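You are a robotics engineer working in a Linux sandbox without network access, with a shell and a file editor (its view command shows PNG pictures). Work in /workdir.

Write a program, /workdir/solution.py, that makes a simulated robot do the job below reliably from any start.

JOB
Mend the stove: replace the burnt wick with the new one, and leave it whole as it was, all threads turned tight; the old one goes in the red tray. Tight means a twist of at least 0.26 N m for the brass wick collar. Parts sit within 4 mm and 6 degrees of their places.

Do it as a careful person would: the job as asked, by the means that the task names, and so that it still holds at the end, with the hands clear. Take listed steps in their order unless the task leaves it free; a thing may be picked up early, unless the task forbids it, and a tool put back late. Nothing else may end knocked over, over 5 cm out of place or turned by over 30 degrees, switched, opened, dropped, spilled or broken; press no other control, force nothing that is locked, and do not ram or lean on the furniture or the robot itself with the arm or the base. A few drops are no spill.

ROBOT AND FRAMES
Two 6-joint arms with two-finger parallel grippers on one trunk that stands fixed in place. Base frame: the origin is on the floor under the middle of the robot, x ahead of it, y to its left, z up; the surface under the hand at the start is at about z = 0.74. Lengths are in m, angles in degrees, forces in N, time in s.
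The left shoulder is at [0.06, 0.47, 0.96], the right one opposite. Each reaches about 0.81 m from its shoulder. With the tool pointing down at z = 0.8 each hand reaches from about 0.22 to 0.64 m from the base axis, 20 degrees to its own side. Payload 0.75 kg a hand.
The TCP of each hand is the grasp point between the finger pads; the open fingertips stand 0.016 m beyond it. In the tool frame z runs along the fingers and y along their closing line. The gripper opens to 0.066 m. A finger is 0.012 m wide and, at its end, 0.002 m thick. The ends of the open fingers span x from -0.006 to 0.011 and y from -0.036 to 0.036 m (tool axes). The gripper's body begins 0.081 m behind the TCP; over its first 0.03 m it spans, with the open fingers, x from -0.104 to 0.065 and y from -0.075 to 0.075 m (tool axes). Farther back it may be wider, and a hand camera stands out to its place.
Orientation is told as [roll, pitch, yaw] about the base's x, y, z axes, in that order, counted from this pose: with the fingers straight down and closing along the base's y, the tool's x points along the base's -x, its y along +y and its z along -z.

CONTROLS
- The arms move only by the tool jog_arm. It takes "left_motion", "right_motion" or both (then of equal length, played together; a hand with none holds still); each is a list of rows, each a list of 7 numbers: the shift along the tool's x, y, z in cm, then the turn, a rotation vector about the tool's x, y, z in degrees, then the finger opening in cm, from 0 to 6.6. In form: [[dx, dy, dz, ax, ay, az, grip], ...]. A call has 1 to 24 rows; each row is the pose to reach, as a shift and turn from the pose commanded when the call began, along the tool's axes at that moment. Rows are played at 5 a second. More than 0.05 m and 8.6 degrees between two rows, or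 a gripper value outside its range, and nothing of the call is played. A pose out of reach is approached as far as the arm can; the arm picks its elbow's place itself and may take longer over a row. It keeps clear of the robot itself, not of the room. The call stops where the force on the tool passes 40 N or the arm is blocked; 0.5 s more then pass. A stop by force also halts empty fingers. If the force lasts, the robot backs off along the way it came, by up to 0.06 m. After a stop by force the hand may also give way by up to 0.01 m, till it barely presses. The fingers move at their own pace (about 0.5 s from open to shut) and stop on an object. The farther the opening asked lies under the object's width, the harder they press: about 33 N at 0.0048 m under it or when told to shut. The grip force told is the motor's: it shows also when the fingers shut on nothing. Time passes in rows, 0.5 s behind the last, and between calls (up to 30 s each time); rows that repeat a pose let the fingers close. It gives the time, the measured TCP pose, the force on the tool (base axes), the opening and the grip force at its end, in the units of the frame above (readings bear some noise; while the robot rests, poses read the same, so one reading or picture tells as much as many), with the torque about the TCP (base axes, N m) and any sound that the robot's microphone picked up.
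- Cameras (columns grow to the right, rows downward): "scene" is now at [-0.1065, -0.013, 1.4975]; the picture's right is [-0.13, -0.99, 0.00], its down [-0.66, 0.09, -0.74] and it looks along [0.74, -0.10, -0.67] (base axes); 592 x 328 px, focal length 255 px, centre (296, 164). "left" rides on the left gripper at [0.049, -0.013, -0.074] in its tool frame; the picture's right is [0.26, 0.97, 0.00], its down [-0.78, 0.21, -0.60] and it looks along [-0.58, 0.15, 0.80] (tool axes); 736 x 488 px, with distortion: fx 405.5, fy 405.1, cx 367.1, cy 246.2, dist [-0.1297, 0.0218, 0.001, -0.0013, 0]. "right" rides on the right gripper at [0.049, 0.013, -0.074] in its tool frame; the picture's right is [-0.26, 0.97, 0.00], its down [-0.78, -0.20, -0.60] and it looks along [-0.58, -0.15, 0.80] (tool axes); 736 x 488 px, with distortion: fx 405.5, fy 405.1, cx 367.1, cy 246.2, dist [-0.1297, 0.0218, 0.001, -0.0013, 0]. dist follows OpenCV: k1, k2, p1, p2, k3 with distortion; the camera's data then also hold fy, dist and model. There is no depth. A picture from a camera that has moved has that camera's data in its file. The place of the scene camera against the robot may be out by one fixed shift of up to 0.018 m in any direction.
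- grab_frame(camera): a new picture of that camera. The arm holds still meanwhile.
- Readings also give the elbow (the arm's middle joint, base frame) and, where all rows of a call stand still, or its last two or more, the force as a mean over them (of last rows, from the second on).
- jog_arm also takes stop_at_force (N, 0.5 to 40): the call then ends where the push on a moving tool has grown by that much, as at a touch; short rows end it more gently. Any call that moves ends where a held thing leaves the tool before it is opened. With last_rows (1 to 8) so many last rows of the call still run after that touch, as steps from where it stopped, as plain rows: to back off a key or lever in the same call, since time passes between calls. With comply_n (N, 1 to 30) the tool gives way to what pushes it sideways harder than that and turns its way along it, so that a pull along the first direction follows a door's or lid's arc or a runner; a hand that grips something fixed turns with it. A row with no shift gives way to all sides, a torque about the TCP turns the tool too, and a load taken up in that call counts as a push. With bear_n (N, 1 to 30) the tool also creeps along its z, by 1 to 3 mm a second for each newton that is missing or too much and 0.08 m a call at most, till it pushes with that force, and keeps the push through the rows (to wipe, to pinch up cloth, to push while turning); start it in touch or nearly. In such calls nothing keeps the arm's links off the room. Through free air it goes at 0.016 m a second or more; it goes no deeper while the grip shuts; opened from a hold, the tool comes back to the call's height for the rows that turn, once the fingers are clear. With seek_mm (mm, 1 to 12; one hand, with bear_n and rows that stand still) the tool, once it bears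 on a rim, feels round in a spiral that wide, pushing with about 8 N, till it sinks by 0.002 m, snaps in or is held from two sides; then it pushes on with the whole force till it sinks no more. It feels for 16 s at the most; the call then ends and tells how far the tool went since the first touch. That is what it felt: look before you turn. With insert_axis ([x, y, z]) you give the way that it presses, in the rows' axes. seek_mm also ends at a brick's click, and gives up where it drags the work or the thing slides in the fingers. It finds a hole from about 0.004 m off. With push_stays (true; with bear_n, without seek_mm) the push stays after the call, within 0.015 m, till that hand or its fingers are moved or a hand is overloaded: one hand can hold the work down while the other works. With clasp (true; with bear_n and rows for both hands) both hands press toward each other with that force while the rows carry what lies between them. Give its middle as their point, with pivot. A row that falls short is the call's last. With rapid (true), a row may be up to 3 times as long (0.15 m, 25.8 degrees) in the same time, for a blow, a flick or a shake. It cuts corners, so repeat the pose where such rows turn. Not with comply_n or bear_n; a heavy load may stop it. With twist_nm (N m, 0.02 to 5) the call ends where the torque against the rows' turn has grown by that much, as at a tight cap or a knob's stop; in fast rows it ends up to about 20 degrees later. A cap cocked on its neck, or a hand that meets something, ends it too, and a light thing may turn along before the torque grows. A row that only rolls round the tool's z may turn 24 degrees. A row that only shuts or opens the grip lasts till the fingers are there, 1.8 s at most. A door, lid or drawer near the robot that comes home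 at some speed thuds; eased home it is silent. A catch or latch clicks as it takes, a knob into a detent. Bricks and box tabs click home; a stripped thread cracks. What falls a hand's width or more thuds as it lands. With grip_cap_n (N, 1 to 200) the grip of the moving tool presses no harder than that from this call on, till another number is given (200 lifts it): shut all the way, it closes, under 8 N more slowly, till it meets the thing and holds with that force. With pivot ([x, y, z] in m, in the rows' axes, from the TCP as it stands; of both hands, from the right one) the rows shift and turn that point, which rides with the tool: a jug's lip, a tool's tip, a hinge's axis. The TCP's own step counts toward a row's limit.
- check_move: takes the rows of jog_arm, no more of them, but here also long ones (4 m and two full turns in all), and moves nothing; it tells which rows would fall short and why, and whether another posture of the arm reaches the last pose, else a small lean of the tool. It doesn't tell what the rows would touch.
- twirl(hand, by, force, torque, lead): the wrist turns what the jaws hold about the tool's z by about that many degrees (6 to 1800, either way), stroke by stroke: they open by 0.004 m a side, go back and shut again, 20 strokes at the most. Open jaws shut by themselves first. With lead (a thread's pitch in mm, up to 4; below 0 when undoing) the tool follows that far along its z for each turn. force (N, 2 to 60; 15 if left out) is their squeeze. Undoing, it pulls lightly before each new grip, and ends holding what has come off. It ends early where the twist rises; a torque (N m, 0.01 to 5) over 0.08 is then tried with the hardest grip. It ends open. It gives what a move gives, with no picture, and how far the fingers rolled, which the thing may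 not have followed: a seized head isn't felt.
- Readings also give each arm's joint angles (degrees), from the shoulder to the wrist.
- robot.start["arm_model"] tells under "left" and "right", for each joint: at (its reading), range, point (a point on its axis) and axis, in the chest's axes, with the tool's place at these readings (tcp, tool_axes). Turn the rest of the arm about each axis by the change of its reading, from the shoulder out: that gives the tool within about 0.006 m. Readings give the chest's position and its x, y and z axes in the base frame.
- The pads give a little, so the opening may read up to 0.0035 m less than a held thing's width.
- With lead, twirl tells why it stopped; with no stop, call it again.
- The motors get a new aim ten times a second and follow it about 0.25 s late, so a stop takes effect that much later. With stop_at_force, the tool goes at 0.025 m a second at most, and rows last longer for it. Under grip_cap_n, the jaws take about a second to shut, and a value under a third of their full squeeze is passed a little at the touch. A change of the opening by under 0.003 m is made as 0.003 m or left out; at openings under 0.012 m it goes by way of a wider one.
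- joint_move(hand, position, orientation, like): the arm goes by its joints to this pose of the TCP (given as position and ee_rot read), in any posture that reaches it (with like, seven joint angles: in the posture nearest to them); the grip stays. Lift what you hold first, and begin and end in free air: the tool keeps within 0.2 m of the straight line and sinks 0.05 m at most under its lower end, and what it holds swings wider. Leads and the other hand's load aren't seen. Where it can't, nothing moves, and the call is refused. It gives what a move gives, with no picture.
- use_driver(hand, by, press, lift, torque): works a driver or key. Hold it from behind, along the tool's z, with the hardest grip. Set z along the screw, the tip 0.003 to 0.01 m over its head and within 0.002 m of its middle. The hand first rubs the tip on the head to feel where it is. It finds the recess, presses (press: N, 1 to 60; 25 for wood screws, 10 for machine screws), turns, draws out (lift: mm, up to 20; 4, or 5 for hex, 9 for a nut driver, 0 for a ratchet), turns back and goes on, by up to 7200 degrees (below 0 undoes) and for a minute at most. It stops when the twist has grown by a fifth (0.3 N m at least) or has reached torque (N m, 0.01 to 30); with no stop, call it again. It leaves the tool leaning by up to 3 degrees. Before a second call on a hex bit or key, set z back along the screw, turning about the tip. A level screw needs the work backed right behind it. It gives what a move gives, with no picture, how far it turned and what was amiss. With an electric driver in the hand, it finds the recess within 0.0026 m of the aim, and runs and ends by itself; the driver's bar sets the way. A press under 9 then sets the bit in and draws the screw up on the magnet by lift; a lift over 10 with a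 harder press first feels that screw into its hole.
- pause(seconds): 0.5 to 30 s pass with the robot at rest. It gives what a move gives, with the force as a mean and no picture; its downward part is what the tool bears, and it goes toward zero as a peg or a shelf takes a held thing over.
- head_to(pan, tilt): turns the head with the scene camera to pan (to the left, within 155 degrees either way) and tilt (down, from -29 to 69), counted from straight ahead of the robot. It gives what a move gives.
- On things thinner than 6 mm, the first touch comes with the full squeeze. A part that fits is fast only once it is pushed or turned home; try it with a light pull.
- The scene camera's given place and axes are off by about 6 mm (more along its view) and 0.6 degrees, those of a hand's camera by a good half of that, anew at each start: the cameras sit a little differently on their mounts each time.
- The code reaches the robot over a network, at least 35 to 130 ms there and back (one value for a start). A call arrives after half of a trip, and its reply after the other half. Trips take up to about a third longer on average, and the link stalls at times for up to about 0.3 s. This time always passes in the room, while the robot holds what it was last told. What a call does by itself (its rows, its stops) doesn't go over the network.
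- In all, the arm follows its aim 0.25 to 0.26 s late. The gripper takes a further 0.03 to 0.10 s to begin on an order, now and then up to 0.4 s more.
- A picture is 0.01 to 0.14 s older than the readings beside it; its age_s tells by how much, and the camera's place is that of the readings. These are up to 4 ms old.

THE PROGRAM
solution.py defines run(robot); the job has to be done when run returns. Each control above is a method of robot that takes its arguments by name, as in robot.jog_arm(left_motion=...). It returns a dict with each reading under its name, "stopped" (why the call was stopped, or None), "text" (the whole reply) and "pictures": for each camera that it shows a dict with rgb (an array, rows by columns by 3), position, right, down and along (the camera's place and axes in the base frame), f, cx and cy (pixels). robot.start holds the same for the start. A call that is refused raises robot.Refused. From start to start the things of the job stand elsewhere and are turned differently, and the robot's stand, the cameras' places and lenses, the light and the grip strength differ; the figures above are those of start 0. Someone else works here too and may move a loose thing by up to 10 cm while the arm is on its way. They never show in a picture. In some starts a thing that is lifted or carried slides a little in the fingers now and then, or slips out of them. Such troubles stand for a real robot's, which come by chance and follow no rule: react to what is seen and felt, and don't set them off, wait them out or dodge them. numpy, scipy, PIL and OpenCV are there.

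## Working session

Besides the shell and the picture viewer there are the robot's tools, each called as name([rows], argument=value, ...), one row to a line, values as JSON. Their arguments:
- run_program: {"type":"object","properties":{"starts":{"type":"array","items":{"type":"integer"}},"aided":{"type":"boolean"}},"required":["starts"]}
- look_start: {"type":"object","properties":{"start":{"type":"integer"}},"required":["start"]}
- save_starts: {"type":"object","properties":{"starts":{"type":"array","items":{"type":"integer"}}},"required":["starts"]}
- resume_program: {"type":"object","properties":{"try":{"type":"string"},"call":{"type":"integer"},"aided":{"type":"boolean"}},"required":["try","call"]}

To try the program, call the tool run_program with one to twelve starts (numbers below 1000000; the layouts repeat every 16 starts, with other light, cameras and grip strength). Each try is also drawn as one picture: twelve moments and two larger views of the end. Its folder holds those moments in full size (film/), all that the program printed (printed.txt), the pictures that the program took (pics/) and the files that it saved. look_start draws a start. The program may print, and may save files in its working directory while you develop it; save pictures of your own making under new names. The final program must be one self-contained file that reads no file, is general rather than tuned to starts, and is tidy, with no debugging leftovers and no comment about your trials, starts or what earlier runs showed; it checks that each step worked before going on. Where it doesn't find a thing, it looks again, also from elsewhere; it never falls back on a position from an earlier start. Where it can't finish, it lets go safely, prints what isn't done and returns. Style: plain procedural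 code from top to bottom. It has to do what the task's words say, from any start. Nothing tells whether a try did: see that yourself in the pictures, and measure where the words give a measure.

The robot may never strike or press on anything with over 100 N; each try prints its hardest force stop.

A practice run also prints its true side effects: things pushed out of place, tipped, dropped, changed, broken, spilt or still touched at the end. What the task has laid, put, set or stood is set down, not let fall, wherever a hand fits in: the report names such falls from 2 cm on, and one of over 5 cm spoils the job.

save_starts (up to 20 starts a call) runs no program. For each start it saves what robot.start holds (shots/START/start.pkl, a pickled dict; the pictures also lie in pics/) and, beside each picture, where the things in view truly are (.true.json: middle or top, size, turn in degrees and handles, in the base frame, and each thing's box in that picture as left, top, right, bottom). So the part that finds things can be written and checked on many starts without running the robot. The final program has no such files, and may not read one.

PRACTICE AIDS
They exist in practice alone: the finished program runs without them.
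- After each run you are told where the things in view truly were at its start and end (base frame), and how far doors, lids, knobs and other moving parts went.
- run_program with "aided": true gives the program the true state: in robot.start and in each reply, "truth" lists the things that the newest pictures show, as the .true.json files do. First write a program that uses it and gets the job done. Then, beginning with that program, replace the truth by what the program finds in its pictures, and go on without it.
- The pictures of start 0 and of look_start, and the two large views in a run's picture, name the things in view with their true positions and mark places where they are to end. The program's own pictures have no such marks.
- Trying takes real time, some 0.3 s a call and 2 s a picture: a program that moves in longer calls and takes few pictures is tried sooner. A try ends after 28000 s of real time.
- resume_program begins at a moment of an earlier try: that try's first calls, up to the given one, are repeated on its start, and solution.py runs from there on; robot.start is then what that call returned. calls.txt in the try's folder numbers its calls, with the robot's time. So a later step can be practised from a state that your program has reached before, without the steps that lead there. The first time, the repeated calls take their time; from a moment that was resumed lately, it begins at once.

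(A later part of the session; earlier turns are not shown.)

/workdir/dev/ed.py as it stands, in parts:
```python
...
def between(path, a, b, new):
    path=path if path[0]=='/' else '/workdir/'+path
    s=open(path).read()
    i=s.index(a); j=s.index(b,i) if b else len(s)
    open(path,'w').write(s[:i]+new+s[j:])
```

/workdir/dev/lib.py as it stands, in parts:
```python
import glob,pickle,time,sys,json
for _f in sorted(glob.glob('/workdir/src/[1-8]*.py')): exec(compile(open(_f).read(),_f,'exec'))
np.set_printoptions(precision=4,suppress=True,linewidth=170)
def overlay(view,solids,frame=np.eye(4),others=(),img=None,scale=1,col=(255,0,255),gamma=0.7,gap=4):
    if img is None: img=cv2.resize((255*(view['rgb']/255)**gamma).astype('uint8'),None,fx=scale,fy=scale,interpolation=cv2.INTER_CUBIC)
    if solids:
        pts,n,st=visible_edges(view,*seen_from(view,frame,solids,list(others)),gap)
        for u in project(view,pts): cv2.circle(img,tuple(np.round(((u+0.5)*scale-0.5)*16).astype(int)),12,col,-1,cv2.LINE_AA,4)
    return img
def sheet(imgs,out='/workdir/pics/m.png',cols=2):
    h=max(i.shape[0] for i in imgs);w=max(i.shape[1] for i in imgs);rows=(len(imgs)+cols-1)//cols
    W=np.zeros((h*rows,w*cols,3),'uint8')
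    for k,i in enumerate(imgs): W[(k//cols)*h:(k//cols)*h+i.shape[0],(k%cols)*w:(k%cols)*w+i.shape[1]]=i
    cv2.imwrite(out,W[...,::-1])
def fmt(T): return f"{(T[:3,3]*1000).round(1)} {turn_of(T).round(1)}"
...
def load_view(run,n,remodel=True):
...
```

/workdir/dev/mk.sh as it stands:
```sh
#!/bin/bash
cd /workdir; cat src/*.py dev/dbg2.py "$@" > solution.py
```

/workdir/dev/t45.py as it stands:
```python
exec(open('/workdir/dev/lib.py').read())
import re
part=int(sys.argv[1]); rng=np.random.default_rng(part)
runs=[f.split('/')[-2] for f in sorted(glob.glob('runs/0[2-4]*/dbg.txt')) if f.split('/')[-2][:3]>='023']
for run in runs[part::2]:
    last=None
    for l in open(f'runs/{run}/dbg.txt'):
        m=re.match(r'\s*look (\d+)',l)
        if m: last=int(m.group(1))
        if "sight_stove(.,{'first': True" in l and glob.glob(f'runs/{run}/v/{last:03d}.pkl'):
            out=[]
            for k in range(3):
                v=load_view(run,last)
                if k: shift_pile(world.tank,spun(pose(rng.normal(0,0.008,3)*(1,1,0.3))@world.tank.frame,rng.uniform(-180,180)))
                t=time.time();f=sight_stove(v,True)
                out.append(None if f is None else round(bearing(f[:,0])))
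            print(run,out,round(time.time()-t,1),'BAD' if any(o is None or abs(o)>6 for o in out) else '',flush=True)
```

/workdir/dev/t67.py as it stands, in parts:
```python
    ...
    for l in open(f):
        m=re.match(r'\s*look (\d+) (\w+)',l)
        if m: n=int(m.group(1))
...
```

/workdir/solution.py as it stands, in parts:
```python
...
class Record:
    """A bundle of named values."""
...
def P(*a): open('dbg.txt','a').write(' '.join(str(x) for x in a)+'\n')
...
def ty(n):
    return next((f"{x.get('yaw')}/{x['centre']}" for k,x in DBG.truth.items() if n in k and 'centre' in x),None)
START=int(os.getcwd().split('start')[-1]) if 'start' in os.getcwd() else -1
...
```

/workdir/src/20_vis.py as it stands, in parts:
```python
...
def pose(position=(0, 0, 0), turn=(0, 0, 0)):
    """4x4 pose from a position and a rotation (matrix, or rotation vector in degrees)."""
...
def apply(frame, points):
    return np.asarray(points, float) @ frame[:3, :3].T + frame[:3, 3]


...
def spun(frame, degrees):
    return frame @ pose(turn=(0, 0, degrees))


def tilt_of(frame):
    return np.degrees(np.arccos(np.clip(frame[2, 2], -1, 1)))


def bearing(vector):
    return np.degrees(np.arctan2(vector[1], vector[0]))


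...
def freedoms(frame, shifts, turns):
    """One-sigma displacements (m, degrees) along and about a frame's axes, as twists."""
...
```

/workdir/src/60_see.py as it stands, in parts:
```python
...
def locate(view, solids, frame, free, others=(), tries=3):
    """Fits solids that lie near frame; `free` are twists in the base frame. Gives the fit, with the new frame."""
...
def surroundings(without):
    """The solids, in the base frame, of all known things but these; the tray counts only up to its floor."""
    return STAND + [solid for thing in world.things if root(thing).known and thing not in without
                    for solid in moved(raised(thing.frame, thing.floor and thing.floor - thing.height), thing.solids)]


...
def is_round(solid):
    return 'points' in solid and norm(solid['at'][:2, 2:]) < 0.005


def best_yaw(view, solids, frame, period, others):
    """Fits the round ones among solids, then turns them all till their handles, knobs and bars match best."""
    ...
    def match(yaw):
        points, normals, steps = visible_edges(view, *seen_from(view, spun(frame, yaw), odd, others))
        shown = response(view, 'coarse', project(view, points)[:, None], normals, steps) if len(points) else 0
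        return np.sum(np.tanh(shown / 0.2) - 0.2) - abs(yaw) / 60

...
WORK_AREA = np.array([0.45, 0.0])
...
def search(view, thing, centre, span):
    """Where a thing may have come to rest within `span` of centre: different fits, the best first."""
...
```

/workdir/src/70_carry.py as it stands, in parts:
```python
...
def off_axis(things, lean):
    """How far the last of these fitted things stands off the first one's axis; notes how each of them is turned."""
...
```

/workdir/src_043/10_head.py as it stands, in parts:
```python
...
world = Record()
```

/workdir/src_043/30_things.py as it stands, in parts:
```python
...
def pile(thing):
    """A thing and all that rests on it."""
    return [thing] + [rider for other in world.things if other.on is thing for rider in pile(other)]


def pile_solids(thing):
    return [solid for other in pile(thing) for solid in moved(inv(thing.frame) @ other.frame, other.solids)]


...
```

```bash
cd /workdir; export OMP_NUM_THREADS=1 OPENBLAS_NUM_THREADS=1; grep -h "sight_stove" runs/023_start4/dbg.txt runs/023_start7/dbg.txt | cut -c1-170 | head -12; cat > dev/t46.py <<'E'
exec(open('/workdir/dev/lib.py').read())
ims=[]
for run in ('023_start4','023_start7','026_start100'):
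    view=load_view(run,3)
    tank = world.tank
    solids, frame, others = pile_solids(tank), tank.frame, surroundings(pile(tank))
    about = pose(view['pose'][:3, 3])
    wide = np.vstack([freedoms(about, 0.012, 2.5), freedoms(frame, 0, (0, 0, 2))])
    body=[s for s in solids if is_round(s)]
    r = locate(view, body, frame, wide, others, tries=6)
    print(run,r['share'],fmt(frame),fmt(r['frame']))
    ims+=[overlay(view,solids,frame),overlay(view,solids,r['frame'])]
sheet(ims)
E
python dev/t46.py
```

```text
sight_stove(.,{'first': True}) -> sh 0.25 n 154 moved [-0.1  0.6 -0.1] [ 0.1  0.  -1. ] at [579.4 318.9 740.7] tilt 0.3 yaw -87.5 truth d=[ 40.  18. -27.] tilt 0 yaw -90.
sight_stove(.,{'first': True}) -> sh 0.64 n 355 moved [-0.8  1.1  0.7] [0.4 0.2 1.2] at [579.4 318.9 740.7] tilt 0.3 yaw -87.5 truth d=[ 40.  18. -27.] tilt 0 yaw -90.0
sight_stove(.,{'first': False}) -> sh 0.70 n 402 moved [ 0. -0.  0.] [-0. -0. -0.] at [552.9 303.7 739.5] tilt 0.0 yaw -85.0 truth d=[ 14.   3. -28.] tilt 0 yaw -90.0
sight_stove(.,{'first': False}) -> sh 0.69 n 415 moved [ 0. -0. -0.] [ 0. -0.  0.] at [551.3 296.8 740.2] tilt 0.0 yaw -89.6 truth d=[ 12.  -4. -27.] tilt 0 yaw -90.0
sight_stove(.,{'first': False}) -> sh 0.68 n 363 moved [0. 0. 0.] [ 0. -0.  0.] at [552.1 297.8 740.3] tilt 0.0 yaw -89.4 truth d=[ 13.  -3. -27.] tilt 0 yaw -90.0
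sight_stove(.,{'first': False}) -> sh 0.63 n 400 moved [ 0. -0. -0.] [-0.  0. -0.] at [551.7 297.7 740.5] tilt 0.0 yaw -89.6 truth d=[ 13.  -3. -27.] tilt 0 yaw -90.0
    sight_stove(.,{'first': False}) -> sh 0.73 n 216 moved [-0.  -0.1 -0.2] [-0.2  0.1 -0. ] at [549.2 297.5 742.3] tilt 0.2 yaw -89.7 truth d=[ 10.  -3. -25.] tilt 0 yaw
    sight_stove(.,{'first': False}) -> sh 0.45 n 182 moved [-0.  0. -0.] [-0.  0.  0.] at [549.2 297.6 742.3] tilt 0.0 yaw -89.6 truth d=[ 10.  -3. -25.] tilt 0 yaw -90.0
    sight_stove(.,{'first': False}) -> sh 0.65 n 199 moved [ 0.  0. -0.] [0. 0. 0.] at [549.2 297.6 742.3] tilt 0.0 yaw -89.5 truth d=[ 10.  -3. -25.] tilt 0 yaw -90.0
sight_stove(.,{'first': True}) -> sh 0.39 n 230 moved [-1.8 -0.5  8.9] [ 1.1 -0.9  0.2] at [581.4 270.8 739.8] tilt 0.4 yaw -90.0 truth d=[ 43.  20. -28.] tilt 0 yaw -90.
sight_stove(.,{'first': False}) -> sh 0.64 n 368 moved [0. 0. 0.] [ 0. -0.  0.] at [558.6 252.2 737.2] tilt 0.0 yaw -90.8 truth d=[ 21.   1. -30.] tilt 0 yaw -90.0
sight_stove(.,{'first': False}) -> sh 0.68 n 422 moved [-0.  0.  0.] [ 0. -0.  0.] at [556.4 251.8 738.8] tilt 0.0 yaw -90.3 truth d=[ 18.   1. -29.] tilt 0 yaw -90.0
023_start4 0.1814493877494277 [579.4 318.9 740.7] [ 0.  -0.3  2.5] [553.3 296.2 717.5] [-3.1  2.4  2.6]
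023_start7 0.22798712472502225 [581.4 270.8 739.8] [ 0.3 -0.3  0. ] [549.8 253.6 709.2] [-1.5  4.4 -0.5]
026_start100 0.22646541690099117 [582.4 293.9 738.1] [-0.1 -0.1 -0.3] [559.7 300.8 713.5] [-2.   1.7  1.9]
```

View /workdir/pics/m.png

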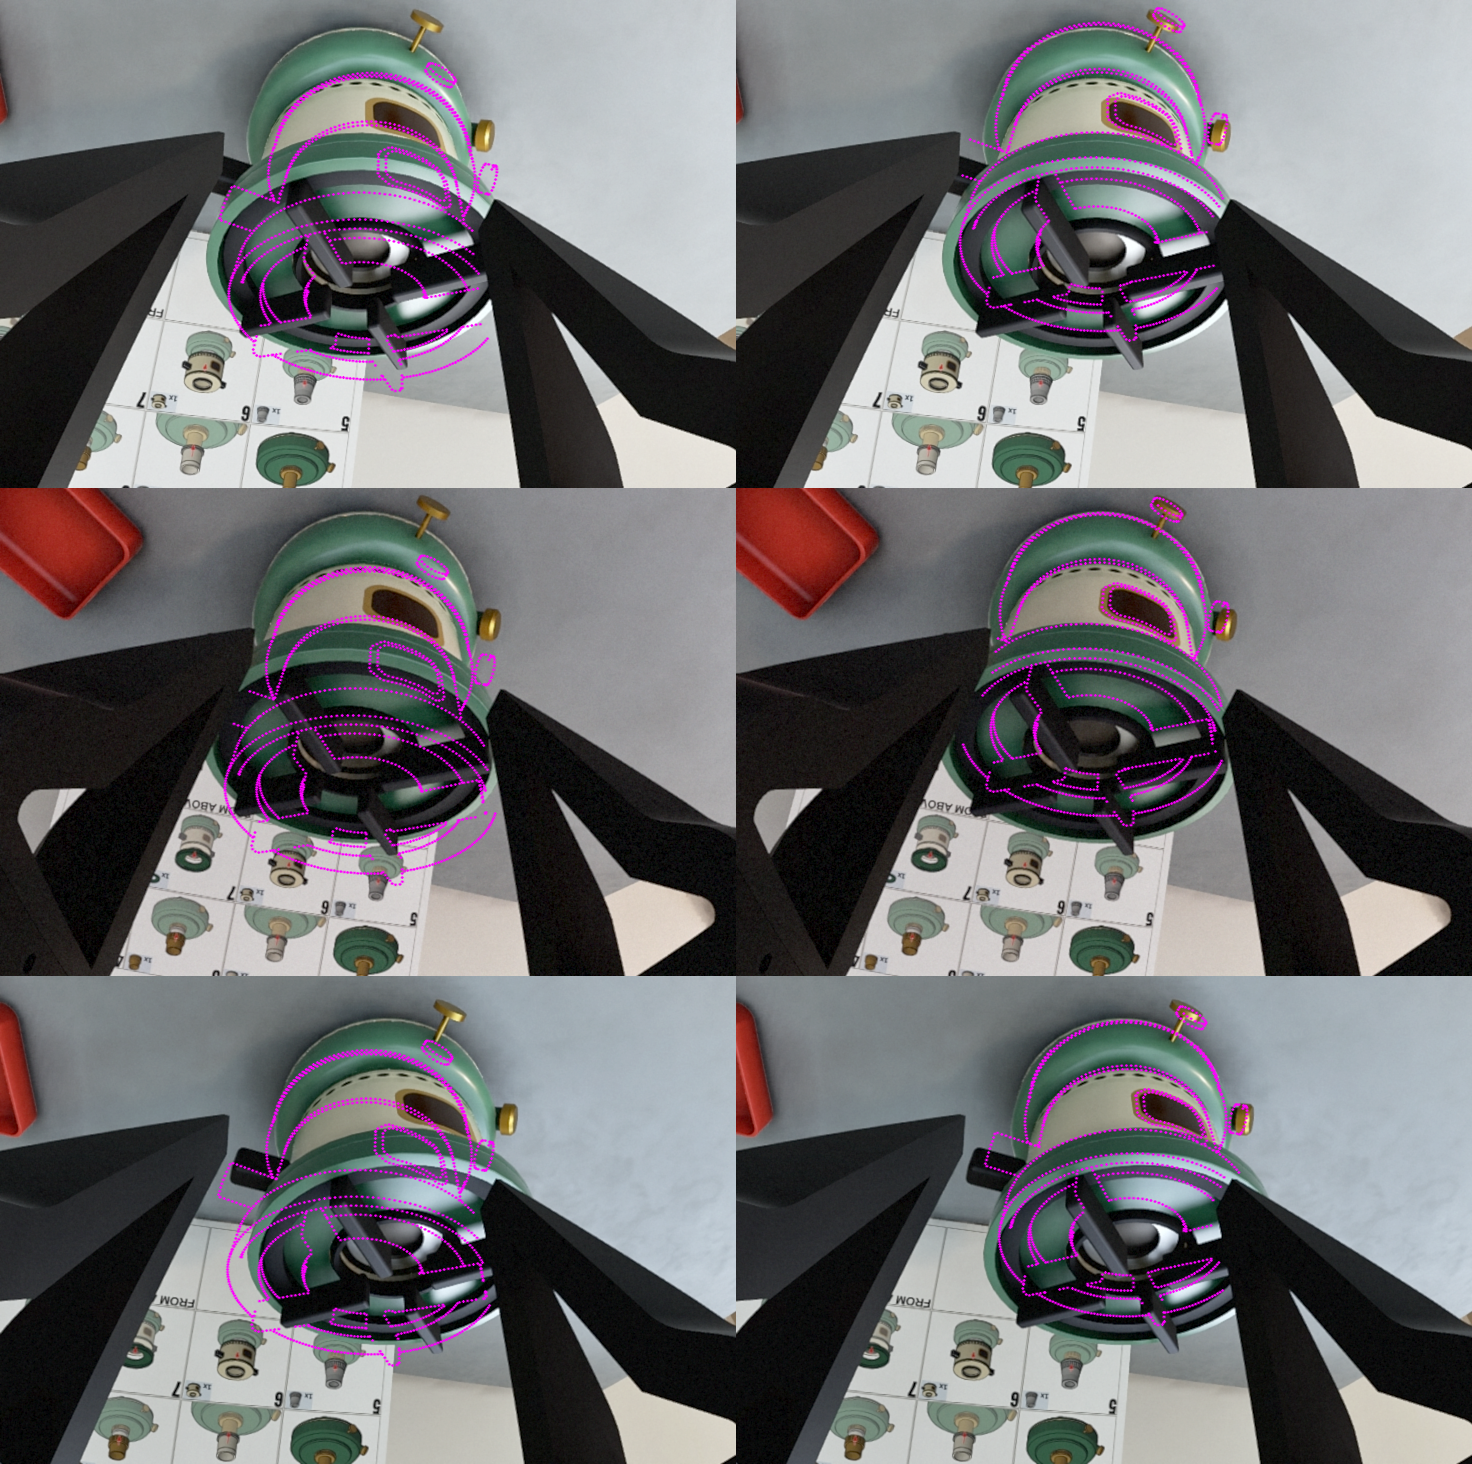

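```bash
cd /workdir; export OMP_NUM_THREADS=1 OPENBLAS_NUM_THREADS=1; cat > /tmp/e.py <<'E'
import sys; sys.path.insert(0,'/workdir/dev')
from ed import *
between('src/60_see.py',"    result = locate(view, [s for s in solids if is_round(s) or not first]","    for _ in range(3):\n        result = locate(view, solids, frame, freedoms(frame, 0.003, (1.5","""    shown, sight = [solid for solid in solids if is_round(solid) or not first], view['pose'][:3, 2]
    fits = [locate(view, shown, pose(depth * sight) @ frame, wide, others, tries=6)
            for depth in ((0, -0.02, 0.02, -0.04, 0.04) if first else (0,))]
    frame = max(fits, key=lambda result: result['share'])['frame']
    frame = best_yaw(view, solids, frame, 360, others) if first else frame
""")
E
python /tmp/e.py; sed -n '/^def sight_stove/,/^def calibrate(/p' src/60_see.py
(python dev/t45.py 0 > /tmp/a0.txt & python dev/t45.py 1 > /tmp/a1.txt; wait); cat /tmp/a0.txt /tmp/a1.txt | wc -l; grep -h "BAD\|044" /tmp/a0.txt /tmp/a1.txt; tail -3 /tmp/a0.txt
```

```text
def sight_stove(view, first):
    """The stove's pose as an uncalibrated arm sees it, or None."""
    tank = world.tank
    solids, frame, others = pile_solids(tank), tank.frame, surroundings(pile(tank))
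    about = pose(view['pose'][:3, 3])
    wide = np.vstack([freedoms(about, 0.012, 2.5), freedoms(frame, 0, (0, 0, 2))])
    shown, sight = [solid for solid in solids if is_round(solid) or not first], view['pose'][:3, 2]
    fits = [locate(view, shown, pose(depth * sight) @ frame, wide, others, tries=6)
            for depth in ((0, -0.02, 0.02, -0.04, 0.04) if first else (0,))]
    frame = max(fits, key=lambda result: result['share'])['frame']
    frame = best_yaw(view, solids, frame, 360, others) if first else frame
    for _ in range(3):
        result = locate(view, solids, frame, freedoms(frame, 0.003, (1.5, 1.5, 3)), others)
        frame = result['frame']
    return frame if result['share'] > SEEN else None


def calibrate(arm):
Still running in the background as job /tmp/bash_jobs.1000/c6a639e72389 (pid 14617).
```

```bash
tail -8 /tmp/bash_jobs.1000/c6a639e72389/stdout
```

```text
def calibrate(arm):
71
044_start72 [0, 0, 0] 7.6 
039_start19 [-2, -2, -2] 7.8 
039_start30 [1, 1, 1] 7.7 
044_start72 [0, 0, 0] 7.6 
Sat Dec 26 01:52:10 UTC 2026
```

```bash
cd /workdir; export OMP_NUM_THREADS=1 OPENBLAS_NUM_THREADS=1; cat > dev/t47.py <<'E'
exec(open('/workdir/dev/lib.py').read())
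import re
part=int(sys.argv[1]); rng=np.random.default_rng(part)
cases=[]
for f in sorted(glob.glob('runs/03[89]*/dbg.txt')+glob.glob('runs/04[0-2]*/dbg.txt')):
    looks=[]
    for l in open(f):
        m=re.match(r'\s*look (\d+)',l)
        if m: looks.append(int(m.group(1)))
        if l.startswith('OFF'): cases.append((f.split('/')[1],looks[-2],looks[-1],l.strip()))
_loc=locate
def locate(*a,**k):
    global last
    last=_loc(*a,**k);shares.append(last['share']);return last
for run,a,b,l in cases[part::2]:
    out='';tot=0
    for n,names in((a,('tank','chimney','plate')),(b,('plate','rest'))):
        v=load_view(run,n);look_at=lambda *a,**k:v;shares=[]
        things=[getattr(world,x) for x in names]
        for th in things:
            if th.period: th.frame=spun(th.frame,rng.uniform(-25,25))
        t=time.time()
        try: off=off_axis(things,0)
        except Trouble as e: out+=' TROUBLE '+str(e);continue
        tot=tot+off
        for th in things:
            tr=next((x for k,x in v['truth'].items() if th.name.split()[-1] in k and 'centre' in x),None)
            if th.period and tr: out+=f" {th.name} {(bearing(th.frame[:,0])-90-tr['yaw']+th.period/2)%th.period-th.period/2:.1f}"
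        if n==a: out+=f" (sh {shares[2]:.2f} {shares[5]:.2f})"
    print(run,a,out,(tot*1000).round(1)[:2],'was',re.search(r'sum \[(.*?)\]',l).group(1),flush=True)
E
(python dev/t47.py 0 > /tmp/a0.txt 2>&1 & python dev/t47.py 1 > /tmp/a1.txt 2>&1; wait); cat /tmp/a0.txt /tmp/a1.txt | sort | cut -c1-140; ls dev/*.py | tr '\n' ' '; grep -l "search(" dev/t*.py | tr '\n' ' '
```

```text
038_start14 70  tank 0.3 chimney -0.2 (sh 0.54 0.57) pan rest 0.9 [ 0.2 -0.8] was  2.1  0.1 -0. 
038_start14 74  tank 0.4 chimney 0.2 (sh 0.51 0.60) pan rest 0.6 [-2.   2.1] was -2.2  2.9  0. 
038_start14 78  tank 0.5 chimney 0.8 (sh 0.51 0.59) pan rest 0.9 [-0.6 -0.5] was 0.4 0.4 0. 
038_start14 82  tank 0.4 chimney -0.2 (sh 0.52 0.57) pan rest 0.4 [ 0.9 -5.3] was  0.6 -4.8 -0. 
038_start14 89  tank -0.0 chimney 0.0 (sh 0.49 0.61) pan rest 0.1 [-2.7 -3.5] was -2.2 -4.2  0. 
038_start14 93  tank -0.1 chimney 0.2 (sh 0.47 0.58) pan rest 0.2 [-0.4  0.4] was -0.4 -0.4  0. 
038_start15 100  tank 0.4 chimney 0.5 (sh 0.61 0.65) pan rest 0.7 [3.5 1.9] was  2.6  2.3 -0. 
038_start15 104  tank 0.8 chimney 0.3 (sh 0.58 0.63) pan rest 0.7 [-0.7 -1. ] was -0.1 -0.5 -0. 
038_start15 74  tank 0.4 chimney 0.2 (sh 0.61 0.67) pan rest 0.6 [1.9 0.9] was 3.1 0.9 0. 
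038_start15 78  tank 0.8 chimney -0.0 (sh 0.61 0.68) pan rest 0.2 [-0.2 -0.2] was 0.5 0.4 0. 
038_start15 82  tank 0.8 chimney -0.4 (sh 0.60 0.65) pan rest -0.1 [-1.1 -4.8] was -1.2 -4.1  0. 
038_start15 92  tank 0.7 chimney 1.0 (sh 0.61 0.70) pan rest -0.3 [ 3.  -3.1] was  2.8 -2.3  0. 
038_start15 96  tank 0.3 chimney 0.8 (sh 0.58 0.70) pan rest 0.5 [ 1.2 -0.6] was  0.7 -0.2  0. 
038_start16 101  tank 0.6 chimney -0.1 (sh 0.65 0.66) pan rest 0.3 [-3.7  2. ] was -3.2  2.2  0. 
038_start16 105  tank 0.2 chimney -0.2 (sh 0.65 0.75) pan rest -0.2 [0.3 0.5] was 0.7 0.6 0. 
038_start16 78  tank 0.2 chimney 0.2 (sh 0.63 0.69) pan rest 0.3 [-1.7  2.6] was -1.7  2.7  0. 
038_start16 82  tank 0.2 chimney 0.2 (sh 0.64 0.69) pan rest -0.1 [1.5 0.7] was 1.6 0.8 0. 
038_start16 86  tank 0.2 chimney -0.3 (sh 0.64 0.69) pan rest 0.1 [5.2 1.2] was  4.5  1.2 -0. 
038_start16 93  tank 0.6 chimney 0.0 (sh 0.66 0.72) pan rest -0.3 [3.3 0.4] was  4.1  0.8 -0. 
038_start16 97  tank 0.2 chimney 0.1 (sh 0.63 0.71) pan rest -0.1 [0.8 1.2] was 0.6 1.  0. 
038_start22 75  tank -0.3 chimney -0.0 (sh 0.65 0.68) pan rest -0.2 [0.6 1.1] was  1.4  1.1 -0. 
038_start22 79  tank 0.0 chimney 0.4 (sh 0.64 0.69) pan rest -0.4 [-2.7  3.3] was -2.3  3.7 -0. 
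038_start22 83  tank -0.2 chimney 0.4 (sh 0.64 0.71) pan rest -0.2 [0.8 1. ] was 1.4 1.2 0. 
038_start22 87  tank -0.4 chimney 0.3 (sh 0.61 0.66) pan rest -0.1 [ 3.6 -2.5] was  3.4 -2.3  0. 
038_start22 91  tank -0.2 chimney 0.2 (sh 0.63 0.69) pan rest -0.3 [ 0.5 -0.8] was -0.1 -0.4 -0. 
038_start29 73  tank 0.3 chimney 0.1 (sh 0.63 0.68) pan rest 0.5 [-0.6 -2.7] was -0.1 -2.2  0. 
038_start29 77  tank 0.2 chimney 0.1 (sh 0.63 0.67) pan rest -0.4 [ 4.3 -2.3] was  4.4 -1.7  0. 
038_start29 81  tank 0.2 chimney -0.1 (sh 0.59 0.69) pan rest -0.4 [ 0.3 -0.5] was 0.2 0.3 0. 
038_start29 85  tank 0.2 chimney 0.0 (sh 0.59 0.68) pan rest 0.4 [-3.8  1.2] was -3.8  2.1  0. 
038_start29 89  tank 0.3 chimney -0.1 (sh 0.62 0.70) pan rest 0.2 [-0.8 -0.4] was -0.4  0.3  0. 
038_start30 70  tank 0.5 chimney 0.3 (sh 0.59 0.69) pan rest -0.2 [0.2 0.9] was  0.1  1.6 -0. 
038_start30 74  tank 0.6 chimney 0.5 (sh 0.54 0.70) pan rest -0.1 [-3.  -0.2] was -2.8  0.8  0. 
038_start30 78  tank 0.5 chimney -0.2 (sh 0.60 0.69) pan rest 0.1 [-1.3 -1.3] was -0.8  0.2 -0. 
038_start30 82  tank 0.6 chimney -0.4 (sh 0.57 0.61) pan rest 0.2 [ 2.8 -4.6] was  2.5 -3.7 -0. 
038_start30 86  tank 0.6 chimney -0.4 (sh 0.60 0.68) pan rest -0.6 [-0.9 -0.8] was -1.2 -0.2  0. 
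039_start14 71  tank 0.3 chimney -0.0 (sh 0.54 0.60) pan rest 0.7 [-0.5  0.2] was  0.2  1.2 -0. 
039_start14 75  tank 0.3 chimney 0.0 (sh 0.52 0.66) pan rest -0.2 [-2.8  1.9] was -2.9  3.   0. 
039_start14 82  tank 0.3 chimney -0.1 (sh 0.52 0.58) pan rest -0.1 [-1.5 -0.9] was -0.9  0.4  0. 
039_start14 86  tank 0.3 chimney -0.0 (sh 0.53 0.61) pan rest -0.6 [-0.9 -4.1] was -0.8 -3.   0. 
039_start14 93  tank 0.3 chimney 0.4 (sh 0.52 0.61) pan rest -0.4 [-0.6 -2.8] was  0.2 -1.7  0. 
039_start15 72  tank 0.8 chimney 0.8 (sh 0.61 0.65) pan rest 0.8 [2.9 0.8] was 3.  1.7 0. 
039_start15 76  tank 0.4 chimney 0.8 (sh 0.60 0.66) pan rest 0.5 [ 0.9 -0.7] was -0.2 -0.2  0. 
039_start15 80  tank 0.3 chimney 1.1 (sh 0.57 0.70) pan rest 0.3 [ 0.8 -4.1] was -0.3 -3.5  0. 
039_start15 87  tank 0.3 chimney 0.1 (sh 0.59 0.69) pan rest 0.5 [-0.3 -1.5] was -0.1 -1.1  0. 
039_start15 91  tank 0.8 chimney -0.2 (sh 0.62 0.69) pan rest 0.3 [1.9 1.1] was 2.4 1.6 0. 
039_start15 98  tank 0.9 chimney 0.4 (sh 0.61 0.72) pan rest 0.2 [2.1 0.1] was 2.2 0.7 0. 
039_start16 103  tank -0.0 chimney 0.5 (sh 0.65 0.69) pan rest -0.2 [-0.1  1.3] was -0.1  1.2  0. 
039_start16 107  tank -0.3 chimney 0.1 (sh 0.61 0.67) pan rest 0.1 [-3.   1.3] was -3.9  1.7 -0. 
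039_start16 111  tank -0.1 chimney -0.2 (sh 0.64 0.71) pan rest -0.3 [0.8 0.3] was  1.   0.1 -0. 
039_start16 84  tank -0.1 chimney 0.7 (sh 0.64 0.69) pan rest -0.2 [3.5 0.6] was  3.8  0.3 -0. 
039_start16 88  tank -0.2 chimney 0.7 (sh 0.64 0.69) pan rest -0.3 [1.  0.4] was 0.5 0.6 0. 
039_start16 92  tank -0.2 chimney 0.2 (sh 0.64 0.70) pan rest 0.5 [3.9 2.2] was 4.  2.2 0. 
039_start16 99  tank -0.2 chimney 0.2 (sh 0.62 0.74) pan rest -0.2 [ 3.8 -0.5] was  3.4 -0.8 -0. 
039_start19 72  tank -0.0 chimney -1.0 (sh 0.65 0.68) pan rest -1.6 [-0.4  1. ] was -1.1  2.4 -0. 
039_start19 76  tank 0.0 chimney -0.9 (sh 0.65 0.70) pan rest -1.1 [-1.1  3.8] was -1.7  4.5  0. 
039_start19 83  tank 0.1 chimney -0.7 (sh 0.68 0.74) pan rest -1.1 [0.  1.1] was -0.1  1.7 -0. 
039_start19 87  tank -0.3 chimney -0.5 (sh 0.61 0.71) pan rest -1.1 [-1.3 -1.4] was -2.3 -1.2  0. 
039_start27 77  tank 0.2 chimney 0.7 (sh 0.61 0.69) pan rest -0.0 [-1.   0.9] was -0.8  1.4 -0. 
039_start27 81  tank 0.2 chimney 0.9 (sh 0.61 0.68) pan rest 0.3 [-3.2  2.3] was -3.7  2.9  0. 
039_start27 88  tank 0.4 chimney 1.2 (sh 0.65 0.70) pan rest 0.7 [-0.1  0.7] was 0.1 1.2 0. 
039_start27 92  tank 0.4 chimney 0.7 (sh 0.63 0.71) pan rest 0.2 [-1.6 -2.6] was -1.2 -1.9  0. 
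039_start30 78  tank 0.5 chimney -0.6 (sh 0.60 0.68) pan rest -0.2 [-0.4 -0.6] was -0.2  0.3  0. 
039_start30 82  tank 0.7 chimney 0.1 (sh 0.58 0.67) pan rest -0.2 [-4.   1.1] was -4.3  1.5  0. 
039_start30 86  tank 0.7 chimney 0.2 (sh 0.60 0.67) pan rest 0.2 [ 0.2 -0.6] was  0.2 -0.5 -0. 
039_start30 90  tank 0.7 chimney -0.5 (sh 0.60 0.70) pan rest -1.3 [ 2.1 -3.2] was  3.5 -2.9  0. 
039_start30 97  tank 0.8 chimney 0.3 (sh 0.58 0.66) pan rest 0.2 [-0.2 -2.4] was  0.5 -1.7  0. 
040_start15 13  tank 0.5 chimney 0.5 (sh 0.62 0.72) pan rest -0.2 [-0.4 -1.8] was -0.4 -1.8  0. 
040_start15 17  tank 0.6 chimney 0.7 (sh 0.61 0.75) pan rest 0.2 [-0.9  1. ] was -0.9  1.1  0. 
040_start15 21  tank 0.5 chimney 0.7 (sh 0.61 0.73) pan rest -0.0 [1.9 2.6] was 1.9 2.6 0. 
040_start15 25  tank 0.4 chimney 0.5 (sh 0.59 0.75) pan rest -0.2 [-0.2  1.1] was -0.2  1.1  0. 
040_start15 5  tank 0.5 chimney 0.7 (sh 0.62 0.75) pan rest 0.2 [2.6 1.9] was 2.6 1.9 0. 
040_start15 9  tank 0.4 chimney 0.7 (sh 0.61 0.73) pan rest 0.6 [1.3 0.8] was 1.4 0.7 0. 
041_start19 13  tank -0.0 chimney -1.1 (sh 0.62 0.76) pan rest -1.1 [0.3 0.3] was 0.3 0.3 0. 
041_start19 17  tank -0.0 chimney -1.1 (sh 0.61 0.76) pan rest -1.2 [-0.8 -2.4] was -0.8 -2.4  0. 
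041_start19 21  tank 0.0 chimney -1.1 (sh 0.62 0.76) pan rest -1.3 [ 0.4 -0. ] was  0.4 -0.   0. 
041_start19 5  tank 0.0 chimney -1.2 (sh 0.62 0.79) pan rest -0.8 [1.2 0.8] was 1.1 0.8 0. 
041_start19 9  tank -0.1 chimney -1.2 (sh 0.62 0.79) pan rest -1.0 [1.  3.9] was 1.  3.9 0. 
042_start27 13  tank 0.1 chimney -0.0 (sh 0.57 0.76) pan rest 0.3 [-0.6 -0.1] was -0.5 -0.1  0. 
042_start27 17  tank 0.1 chimney -0.0 (sh 0.59 0.74) pan rest -0.1 [-1.4 -2.4] was -1.3 -2.4  0. 
042_start27 21  tank 0.1 chimney -0.1 (sh 0.61 0.77) pan rest 0.1 [-0.2  0. ] was -0.3 -0.   0. 
042_start27 5  tank 0.2 chimney 0.3 (sh 0.59 0.75) pan rest 0.4 [-0.1  1.8] was -0.1  1.8  0. 
042_start27 9  tank 0.0 chimney -0.1 (sh 0.61 0.75) pan rest 0.1 [-1.6  4. ] was -1.6  4.   0. 
dev/base.py dev/ctl.py dev/dbg.py dev/dbg2.py dev/e1.py dev/e10.py dev/e11.py dev/e2.py dev/e3.py dev/e4.py dev/e5.py dev/e50.py dev/e51.py dev/e6.py dev/e7.py dev/e8.py dev/e9.py dev/ed.py dev/final_036.py dev/final_043.py dev/fing.py dev/fing2.py dev/geo.py dev/head.py dev/kin.py dev/lib.py dev/lint.py dev/mock.py dev/mont.py dev/osum.py dev/parts.py dev/r5.py dev/sheetpics.py dev/show.py dev/sim.py dev/t1.py dev/t10.py dev/t11.py dev/t12.py dev/t2.py dev/t20.py dev/t21.py dev/t22.py dev/t23.py dev/t24.py dev/t25.py dev/t26.py dev/t3.py dev/t30.py dev/t31.py dev/t32.py dev/t33.py dev/t34.py dev/t35.py dev/t36.py dev/t37.py dev/t4.py dev/t40.py dev/t41.py dev/t42.py dev/t43.py dev/t44.py dev/t45.py dev/t46.py dev/t47.py dev/t5.py dev/t50.py dev/t51.py dev/t52.py dev/t53.py dev/t54.py dev/t55.py dev/t56.py dev/t57.py dev/t58.py dev/t59.py dev/t6.py dev/t60.py dev/t61.py dev/t62.py dev/t63.py dev/t64.py dev/t65.py dev/t66.py dev/t67.py dev/t68.py dev/t7.py dev/t70.py dev/t71.py dev/t72.py dev/t73.py dev/t74.py dev/t75.py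 dev/t76.py dev/t77.py dev/t78.py dev/t79.py dev/t8.py dev/t80.py dev/t81.py dev/t82.py dev/t9.py dev/tools.py dev/turnset.py dev/vis.py dev/x1.py dev/x2.py dev/x3.py dev/x4.py dev/x5.py dev/x6.py dev/x7.py dev/x8.py dev/t11.py dev/t21.py dev/t23.py dev/t25.py dev/t26.py dev/t34.py dev/t36.py dev/t44.py dev/t47.py dev/t54.py dev/t55.py dev/t56.py dev/t57.py dev/t58.py dev/t62.py dev/t65.py dev/t66.py dev/t68.py dev/t70.py dev/t71.py dev/t72.py dev/t74.py 
```

```bash
cd /workdir; export OMP_NUM_THREADS=1 OPENBLAS_NUM_THREADS=1; cat > dev/t48.py <<'E'
src=open('/workdir/dev/lib.py').read()
import sys
exec(src.replace('/workdir/src/','/workdir/'+sys.argv[1]+'/'))
import re
cases=[]
for f in sorted(glob.glob('runs/0[2-4]*/dbg.txt')):
    run=f.split('/')[1]
    if run[:3]<'023': continue
    last=None
    for l in open(f):
        m=re.match(r'\s*look (\d+) (\w+)',l)
        if m: last=int(m.group(1)),m.group(2)
        m=re.match(r'\s*search\(\.,(tank|chimney|pan rest),\.,([\d.]+)\)',l)
        if m and glob.glob(f'runs/{run}/v/{last[0]:03d}.pkl') and (last[1]!='scene' or len(cases)%4==0 and run[-1] in '05'): cases.append((run,last[0],m.group(1),float(m.group(2))))
for run,n,name,span in cases:
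    v=load_view(run,n);th=next(t for t in world.things if t.name==name)
    eye,ax=v['pose'][:3,3],v['pose'][:3,2]
    c=eye+ax*(world.table+th.height/2-eye[2])/ax[2] if span<0.7 else WORK_AREA
    r=search(v,th,c,span)
    tr=next((x for k,x in v['truth'].items() if name.split()[-1] in k and 'centre' in x),None)
    print(run,n,name,th.fallen,tr and (tr['centre'],tr.get('tilt'),tr['yaw']),[f"{x['share']:.2f} {(apply(x['frame'],(0,0,th.height/2))*1000).round()} t{tilt_of(x['frame']):.0f} y{bearing(x['frame'][:,0])-90:.0f}" for x in r[:1]],flush=True)
E
(timeout 560 python dev/t48.py src_043 > /tmp/a0.txt 2>&1 & timeout 560 python dev/t48.py src > /tmp/a1.txt 2>&1; wait); paste -d' ' /tmp/a0.txt <(sed 's/.*\[\x27/NEW /;s/.*\[\]$/NEW none/' /tmp/a1.txt) | cut -c1-190
```

```text
023_start10 1 tank False ([0.539, 0.251, 0.799], 0, -90.0) ['0.73 [579. 242. 771.] t0 y-90'] NEW 0.73 [580. 242. 771.] t1 y-89']
023_start15 15 chimney True ([0.57, 0.257, 0.853], 9, -90.0) ['0.91 [570. 256. 853.] t9 y-269'] NEW 0.91 [570. 256. 853.] t9 y-269']
023_start9 9 pan rest True ([0.55, 0.2, 0.913], 0, -90.0) ['0.72 [551. 200. 911.] t0 y-90'] NEW 0.72 [551. 200. 911.] t0 y-90']
023_start9 61 chimney False ([0.42, 0.681, 0.794], 0, -27.0) ['0.76 [423. 682. 792.] t0 y-26'] NEW 0.76 [423. 682. 792.] t0 y-26']
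024_start19 69 pan rest True ([0.542, 0.474, 0.754], 0, -73.0) ['0.78 [550. 475. 752.] t1 y-74'] NEW 0.78 [550. 476. 752.] t1 y-74']
024_start20 67 chimney False ([0.401, 0.77, 0.794], 0, -18.0) ['0.77 [400. 768. 793.] t0 y-18'] NEW 0.77 [400. 768. 793.] t0 y-18']
024_start23 67 pan rest True ([0.513, 0.469, 0.754], 0, -73.0) ['0.72 [514. 471. 748.] t0 y-73'] NEW 0.72 [514. 471. 748.] t0 y-73']
025_start28 15 chimney True ([0.55, 0.149, 0.85], 0, -92.0) ['0.78 [552. 153. 850.] t0 y-91'] NEW 0.78 [552. 153. 850.] t0 y-91']
025_start29 9 pan rest True ([0.549, 0.25, 0.913], 0, -90.0) ['0.72 [550. 247. 912.] t0 y-90'] NEW 0.72 [550. 247. 912.] t0 y-90']
025_start29 13 pan rest True ([0.549, 0.25, 0.913], 0, -90.0) ['0.65 [550. 248. 912.] t0 y-90'] NEW 0.66 [550. 248. 912.] t0 y-90']
025_start29 15 pan rest True ([0.549, 0.25, 0.913], 0, -90.0) ['0.71 [548. 248. 914.] t1 y-91'] NEW 0.71 [548. 248. 914.] t1 y-91']
025_start29 18 pan rest True ([0.546, 0.25, 0.913], 0, -87.0) ['0.72 [547. 247. 912.] t1 y-87'] NEW 0.73 [547. 247. 912.] t1 y-87']
025_start29 22 pan rest True ([0.546, 0.25, 0.913], 0, -87.0) ['0.65 [548. 247. 912.] t0 y-87'] NEW 0.66 [548. 247. 912.] t0 y-87']
025_start29 24 pan rest True ([0.546, 0.25, 0.913], 0, -87.0) ['0.73 [546. 247. 913.] t1 y-87'] NEW 0.72 [546. 248. 913.] t1 y-88']
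025_start29 85 pan rest True ([0.59, 0.53, 0.754], 0, -39.0) ['0.83 [593. 529. 752.] t1 y-39'] NEW 0.83 [593. 529. 752.] t1 y-39']
025_start30 15 chimney True ([0.524, 0.309, 0.853], 8, -91.0) ['0.89 [524. 306. 853.] t8 y-91'] NEW 0.89 [524. 306. 853.] t8 y-91']
025_start30 64 chimney False ([0.396, 0.637, 0.794], 0, -25.0) ['0.73 [399. 637. 795.] t0 y-25'] NEW 0.73 [399. 637. 795.] t0 y-25']
025_start31 9 pan rest True ([0.515, 0.698, 0.754], 0, -26.0) ['0.81 [515. 697. 750.] t1 y-26'] NEW 0.81 [515. 697. 750.] t1 y-26']
025_start34 9 pan rest True ([0.551, 0.252, 0.913], 0, -90.0) ['0.72 [551. 250. 911.] t0 y-90'] NEW 0.72 [551. 250. 911.] t0 y-90']
025_start34 13 pan rest True ([0.551, 0.252, 0.913], 0, -90.0) ['0.60 [554. 252. 912.] t0 y-90'] NEW 0.60 [554. 252. 912.] t0 y-90']
025_start34 68 chimney True ([0.526, 0.606, 0.799], 170, 99.0) [] NEW none
025_start34 71 chimney True ([0.526, 0.606, 0.799], 170, 99.0) [] NEW none
025_start34 72 chimney True ([0.526, 0.606, 0.799], 170, 99.0) [] NEW 0.36 [763. 452. 787.] t153 y28']
025_start34 73 chimney True ([0.526, 0.606, 0.799], 170, 99.0) [] NEW none
025_start34 74 chimney True ([0.526, 0.606, 0.799], 170, 99.0) [] NEW none
025_start34 75 chimney True ([0.526, 0.606, 0.799], 170, 99.0) ['0.44 [537. 613. 795.] t173 y-203'] NEW 0.45 [538. 613. 795.] t173 y25']
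025_start34 76 chimney True ([0.526, 0.606, 0.799], 170, 99.0) ['0.40 [553. 246. 853.] t2 y-91'] NEW 0.42 [553. 244. 852.] t2 y-92']
025_start34 77 chimney True ([0.526, 0.606, 0.799], 170, 99.0) ['0.56 [528. 606. 798.] t169 y-81'] NEW 0.56 [528. 606. 798.] t169 y-81']
025_start34 78 chimney True ([0.526, 0.606, 0.799], 170, 99.0) [] 
025_start34 80 chimney True ([0.526, 0.606, 0.799], 170, 99.0) [] 
025_start34 81 chimney True ([0.526, 0.606, 0.799], 170, 99.0) [] 
```

```bash
cd /workdir; cat > dev/x9.py <<'E'
_mt=measure_turn;FORCE=Record(done=False)
def measure_turn(arm,top):
    if START==202 and top is world.chimney and top.on and not FORCE.done:
        FORCE.done=True;P('FORCED skip');return
    _mt(arm,top)
    if top is world.tank and START in(202,203):
        world.tank.frame=spun(world.tank.frame,{202:14,203:180}[START]);P('FORCED spin')
_oa=off_axis
def off_axis(things,lean):
    r=_oa(things,lean);P('OFF',(r*1000).round(1),[(t.name,round(bearing(t.frame[:,0])-90,1),ty(t.name.split()[-1])) for t in things]);return r
E
bash dev/mk.sh dev/x9.py; python -c "import ast;ast.parse(open('solution.py').read())"
```

```text
(no output)
```

run_program(starts=[72,70,66,64,202,203], aided=true)

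```text
start 72: the program ran to its end; ended at 852 s after 409 calls; force stops 0; side effects: none; picture: runs/045_start72/film.png
truly, at the start (base frame, m): new wick middle [0.348, 0.071, 0.763], turned -36.0 degrees; burner cone middle [0.55, 0.3, 0.844], turned -90.0 degrees; stove chimney middle [0.55, 0.3, 0.85], turned -90.0 degrees; stove top plate middle [0.55, 0.3, 0.902], turned -90.0 degrees; iron pan rest middle [0.55, 0.3, 0.913], turned -90.0 degrees; stove scrap top [0.552, 0.035, 0.744], turned -113.0 degrees; paraffin stove tank middle [0.538, 0.301, 0.799], turned -90.0 degrees
truly, at the end (base frame, m): flame spreader middle [0.546, 0.298, 0.86], turned -95.0 degrees; burner cone middle [0.547, 0.296, 0.844], turned -96.0 degrees; stove chimney middle [0.547, 0.296, 0.85], turned -96.0 degrees; stove top plate middle [0.546, 0.296, 0.902], turned -94.0 degrees; iron pan rest middle [0.547, 0.296, 0.913], turned -95.0 degrees; burnt wick middle [0.552, 0.032, 0.767], turned -108.0 degrees; stove scrap top [0.552, 0.034, 0.744], turned -113.0 degrees; paraffin stove tank middle [0.534, 0.299, 0.799], turned -95.0 degrees
Trying again: the wick collar is not where it should be.
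The stove is mended.

start 70: the program ran to its end; ended at 924 s after 436 calls; force stops 0; side effects: none; picture: runs/045_start70/film.png
truly, at the start (base frame, m): new wick middle [0.599, 0.053, 0.763], turned 166.0 degrees; flame spreader middle [0.55, 0.2, 0.86], turned -90.0 degrees; burner cone middle [0.55, 0.2, 0.844], turned -90.0 degrees; stove chimney middle [0.55, 0.2, 0.85], turned -90.0 degrees; stove top plate middle [0.55, 0.2, 0.902], turned -90.0 degrees; iron pan rest middle [0.55, 0.2, 0.913], turned -90.0 degrees; stove scrap top [0.536, -0.078, 0.744], turned -57.0 degrees; red tray middle [0.536, -0.078, 0.755], turned -57.0 degrees; paraffin stove tank middle [0.539, 0.201, 0.799], turned -90.0 degrees
truly, at the end (base frame, m): flame spreader middle [0.549, 0.2, 0.86], turned -91.0 degrees; burner cone middle [0.548, 0.199, 0.844], turned -90.0 degrees; stove chimney middle [0.549, 0.199, 0.85], turned -91.0 degrees; stove top plate middle [0.548, 0.199, 0.902], turned -90.0 degrees; iron pan rest middle [0.547, 0.2, 0.913], turned -91.0 degrees; burnt wick middle [0.524, -0.063, 0.767], turned -110.0 degrees; stove scrap top [0.536, -0.077, 0.744], turned -57.0 degrees; paraffin stove tank middle [0.538, 0.201, 0.799], turned -90.0 degrees
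The stove is mended.

start 66: the program ran to its end; ended at 861 s after 412 calls; force stops 0; side effects: none; picture: runs/045_start66/film.png
truly, at the start (base frame, m): new wick middle [0.328, 0.069, 0.763], turned 120.0 degrees; flame spreader middle [0.55, 0.25, 0.86], turned -90.0 degrees; burner cone middle [0.55, 0.25, 0.844], turned -90.0 degrees; stove chimney middle [0.55, 0.25, 0.85], turned -90.0 degrees; stove top plate middle [0.55, 0.25, 0.902], turned -90.0 degrees; iron pan rest middle [0.55, 0.25, 0.913], turned -90.0 degrees; stove scrap top [0.533, 0.032, 0.744], turned 96.0 degrees; red tray middle [0.533, 0.032, 0.755], turned 96.0 degrees; paraffin stove tank middle [0.539, 0.251, 0.799], turned -90.0 degrees
truly, at the end (base frame, m): flame spreader middle [0.55, 0.25, 0.86], turned -87.0 degrees; burner cone middle [0.549, 0.251, 0.844], turned -89.0 degrees; stove chimney middle [0.549, 0.251, 0.85], turned -89.0 degrees; stove top plate middle [0.548, 0.252, 0.902], turned -91.0 degrees; iron pan rest middle [0.547, 0.251, 0.913], turned -90.0 degrees; burnt wick middle [0.534, 0.033, 0.767], turned -108.0 degrees; stove scrap top [0.533, 0.032, 0.744], turned 96.0 degrees; paraffin stove tank middle [0.538, 0.251, 0.799], turned -91.0 degrees
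Trying again: the pan rest slipped out of the fingers.
The stove is mended.

start 64: the program ran to its end; ended at 1077 s after 520 calls; force stops 0; side effects: none; picture: runs/045_start64/film.png
truly, at the start (base frame, m): new wick middle [0.382, 0.047, 0.763], turned -6.0 degrees; flame spreader middle [0.55, 0.15, 0.86], turned -90.0 degrees; burner cone middle [0.55, 0.15, 0.844], turned -90.0 degrees; stove chimney middle [0.55, 0.15, 0.85], turned -90.0 degrees; stove top plate middle [0.55, 0.15, 0.902], turned -90.0 degrees; iron pan rest middle [0.55, 0.15, 0.913], turned -90.0 degrees; stove scrap top [0.544, -0.225, 0.744], turned -123.0 degrees; paraffin stove tank middle [0.539, 0.151, 0.799], turned -90.0 degrees
truly, at the end (base frame, m): flame spreader middle [0.546, 0.152, 0.86], turned -89.0 degrees; burner cone middle [0.547, 0.153, 0.844], turned -94.0 degrees; stove chimney middle [0.547, 0.151, 0.85], turned -90.0 degrees; stove top plate middle [0.547, 0.152, 0.902], turned -89.0 degrees; iron pan rest middle [0.547, 0.152, 0.913], turned -90.0 degrees; burnt wick middle [0.548, -0.226, 0.767], turned -156.0 degrees; stove scrap top [0.546, -0.224, 0.744], turned -123.0 degrees; red tray middle [0.546, -0.224, 0.755], turned -123.0 degrees
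Trying again: the burner cone slipped out of the fingers.
The stove is mended.

start 202: the program ran to its end; ended at 1237 s after 598 calls; force stops 0; side effects: none; picture: runs/045_start202/film.png
truly, at the start (base frame, m): new wick middle [0.398, -0.048, 0.763], turned 166.0 degrees; flame spreader middle [0.55, 0.25, 0.86], turned -90.0 degrees; burner cone middle [0.55, 0.25, 0.844], turned -90.0 degrees; stove chimney middle [0.55, 0.25, 0.85], turned -90.0 degrees; stove top plate middle [0.55, 0.25, 0.902], turned -90.0 degrees; iron pan rest middle [0.55, 0.25, 0.913], turned -90.0 degrees; stove scrap top [0.527, -0.009, 0.744], turned -120.0 degrees; red tray middle [0.527, -0.009, 0.755], turned -120.0 degrees; paraffin stove tank middle [0.539, 0.251, 0.799], turned -90.0 degrees
truly, at the end (base frame, m): flame spreader middle [0.542, 0.243, 0.86], turned -91.0 degrees; burner cone middle [0.541, 0.243, 0.844], turned -66.0 degrees; stove chimney middle [0.541, 0.243, 0.85], turned -77.0 degrees; stove top plate middle [0.541, 0.244, 0.902], turned -82.0 degrees; iron pan rest middle [0.541, 0.244, 0.913], turned -79.0 degrees; burnt wick middle [0.522, -0.018, 0.767], turned -100.0 degrees; stove scrap top [0.528, -0.01, 0.744], turned -120.0 degrees; paraffin stove tank middle [0.53, 0.241, 0.799], turned -81.0 degrees
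Trying again: the wick collar slipped out of the fingers.
Trying again: the wick collar slipped out of the fingers.
Trying again: the pan rest slipped out of the fingers.
Trying again: the chimney has turned on the tank.
The stove is mended.

start 203: the program ran to its end; ended at 1113 s after 518 calls; force stops 0; side effects: none; picture: runs/045_start203/film.png
truly, at the start (base frame, m): new wick middle [0.413, -0.036, 0.763], turned -50.0 degrees; burner cone middle [0.55, 0.2, 0.844], turned -90.0 degrees; stove chimney middle [0.55, 0.2, 0.85], turned -90.0 degrees; stove top plate middle [0.55, 0.2, 0.902], turned -90.0 degrees; iron pan rest middle [0.55, 0.2, 0.913], turned -90.0 degrees; stove scrap top [0.583, -0.153, 0.744], turned -79.0 degrees; paraffin stove tank middle [0.538, 0.201, 0.799], turned -90.0 degrees; red tray middle [0.583, -0.153, 0.755], turned -79.0 degrees
truly, at the end (base frame, m): flame spreader middle [0.545, 0.196, 0.86], turned -89.0 degrees; burner cone middle [0.546, 0.197, 0.844], turned -88.0 degrees; stove chimney middle [0.546, 0.198, 0.85], turned -96.0 degrees; stove top plate middle [0.546, 0.198, 0.902], turned -94.0 degrees; iron pan rest middle [0.546, 0.197, 0.913], turned -94.0 degrees; burnt wick middle [0.583, -0.151, 0.767], turned -150.0 degrees; stove scrap top [0.582, -0.153, 0.744], turned -79.0 degrees; paraffin stove tank middle [0.533, 0.199, 0.799], turned -95.0 degrees
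The stove is mended.
```

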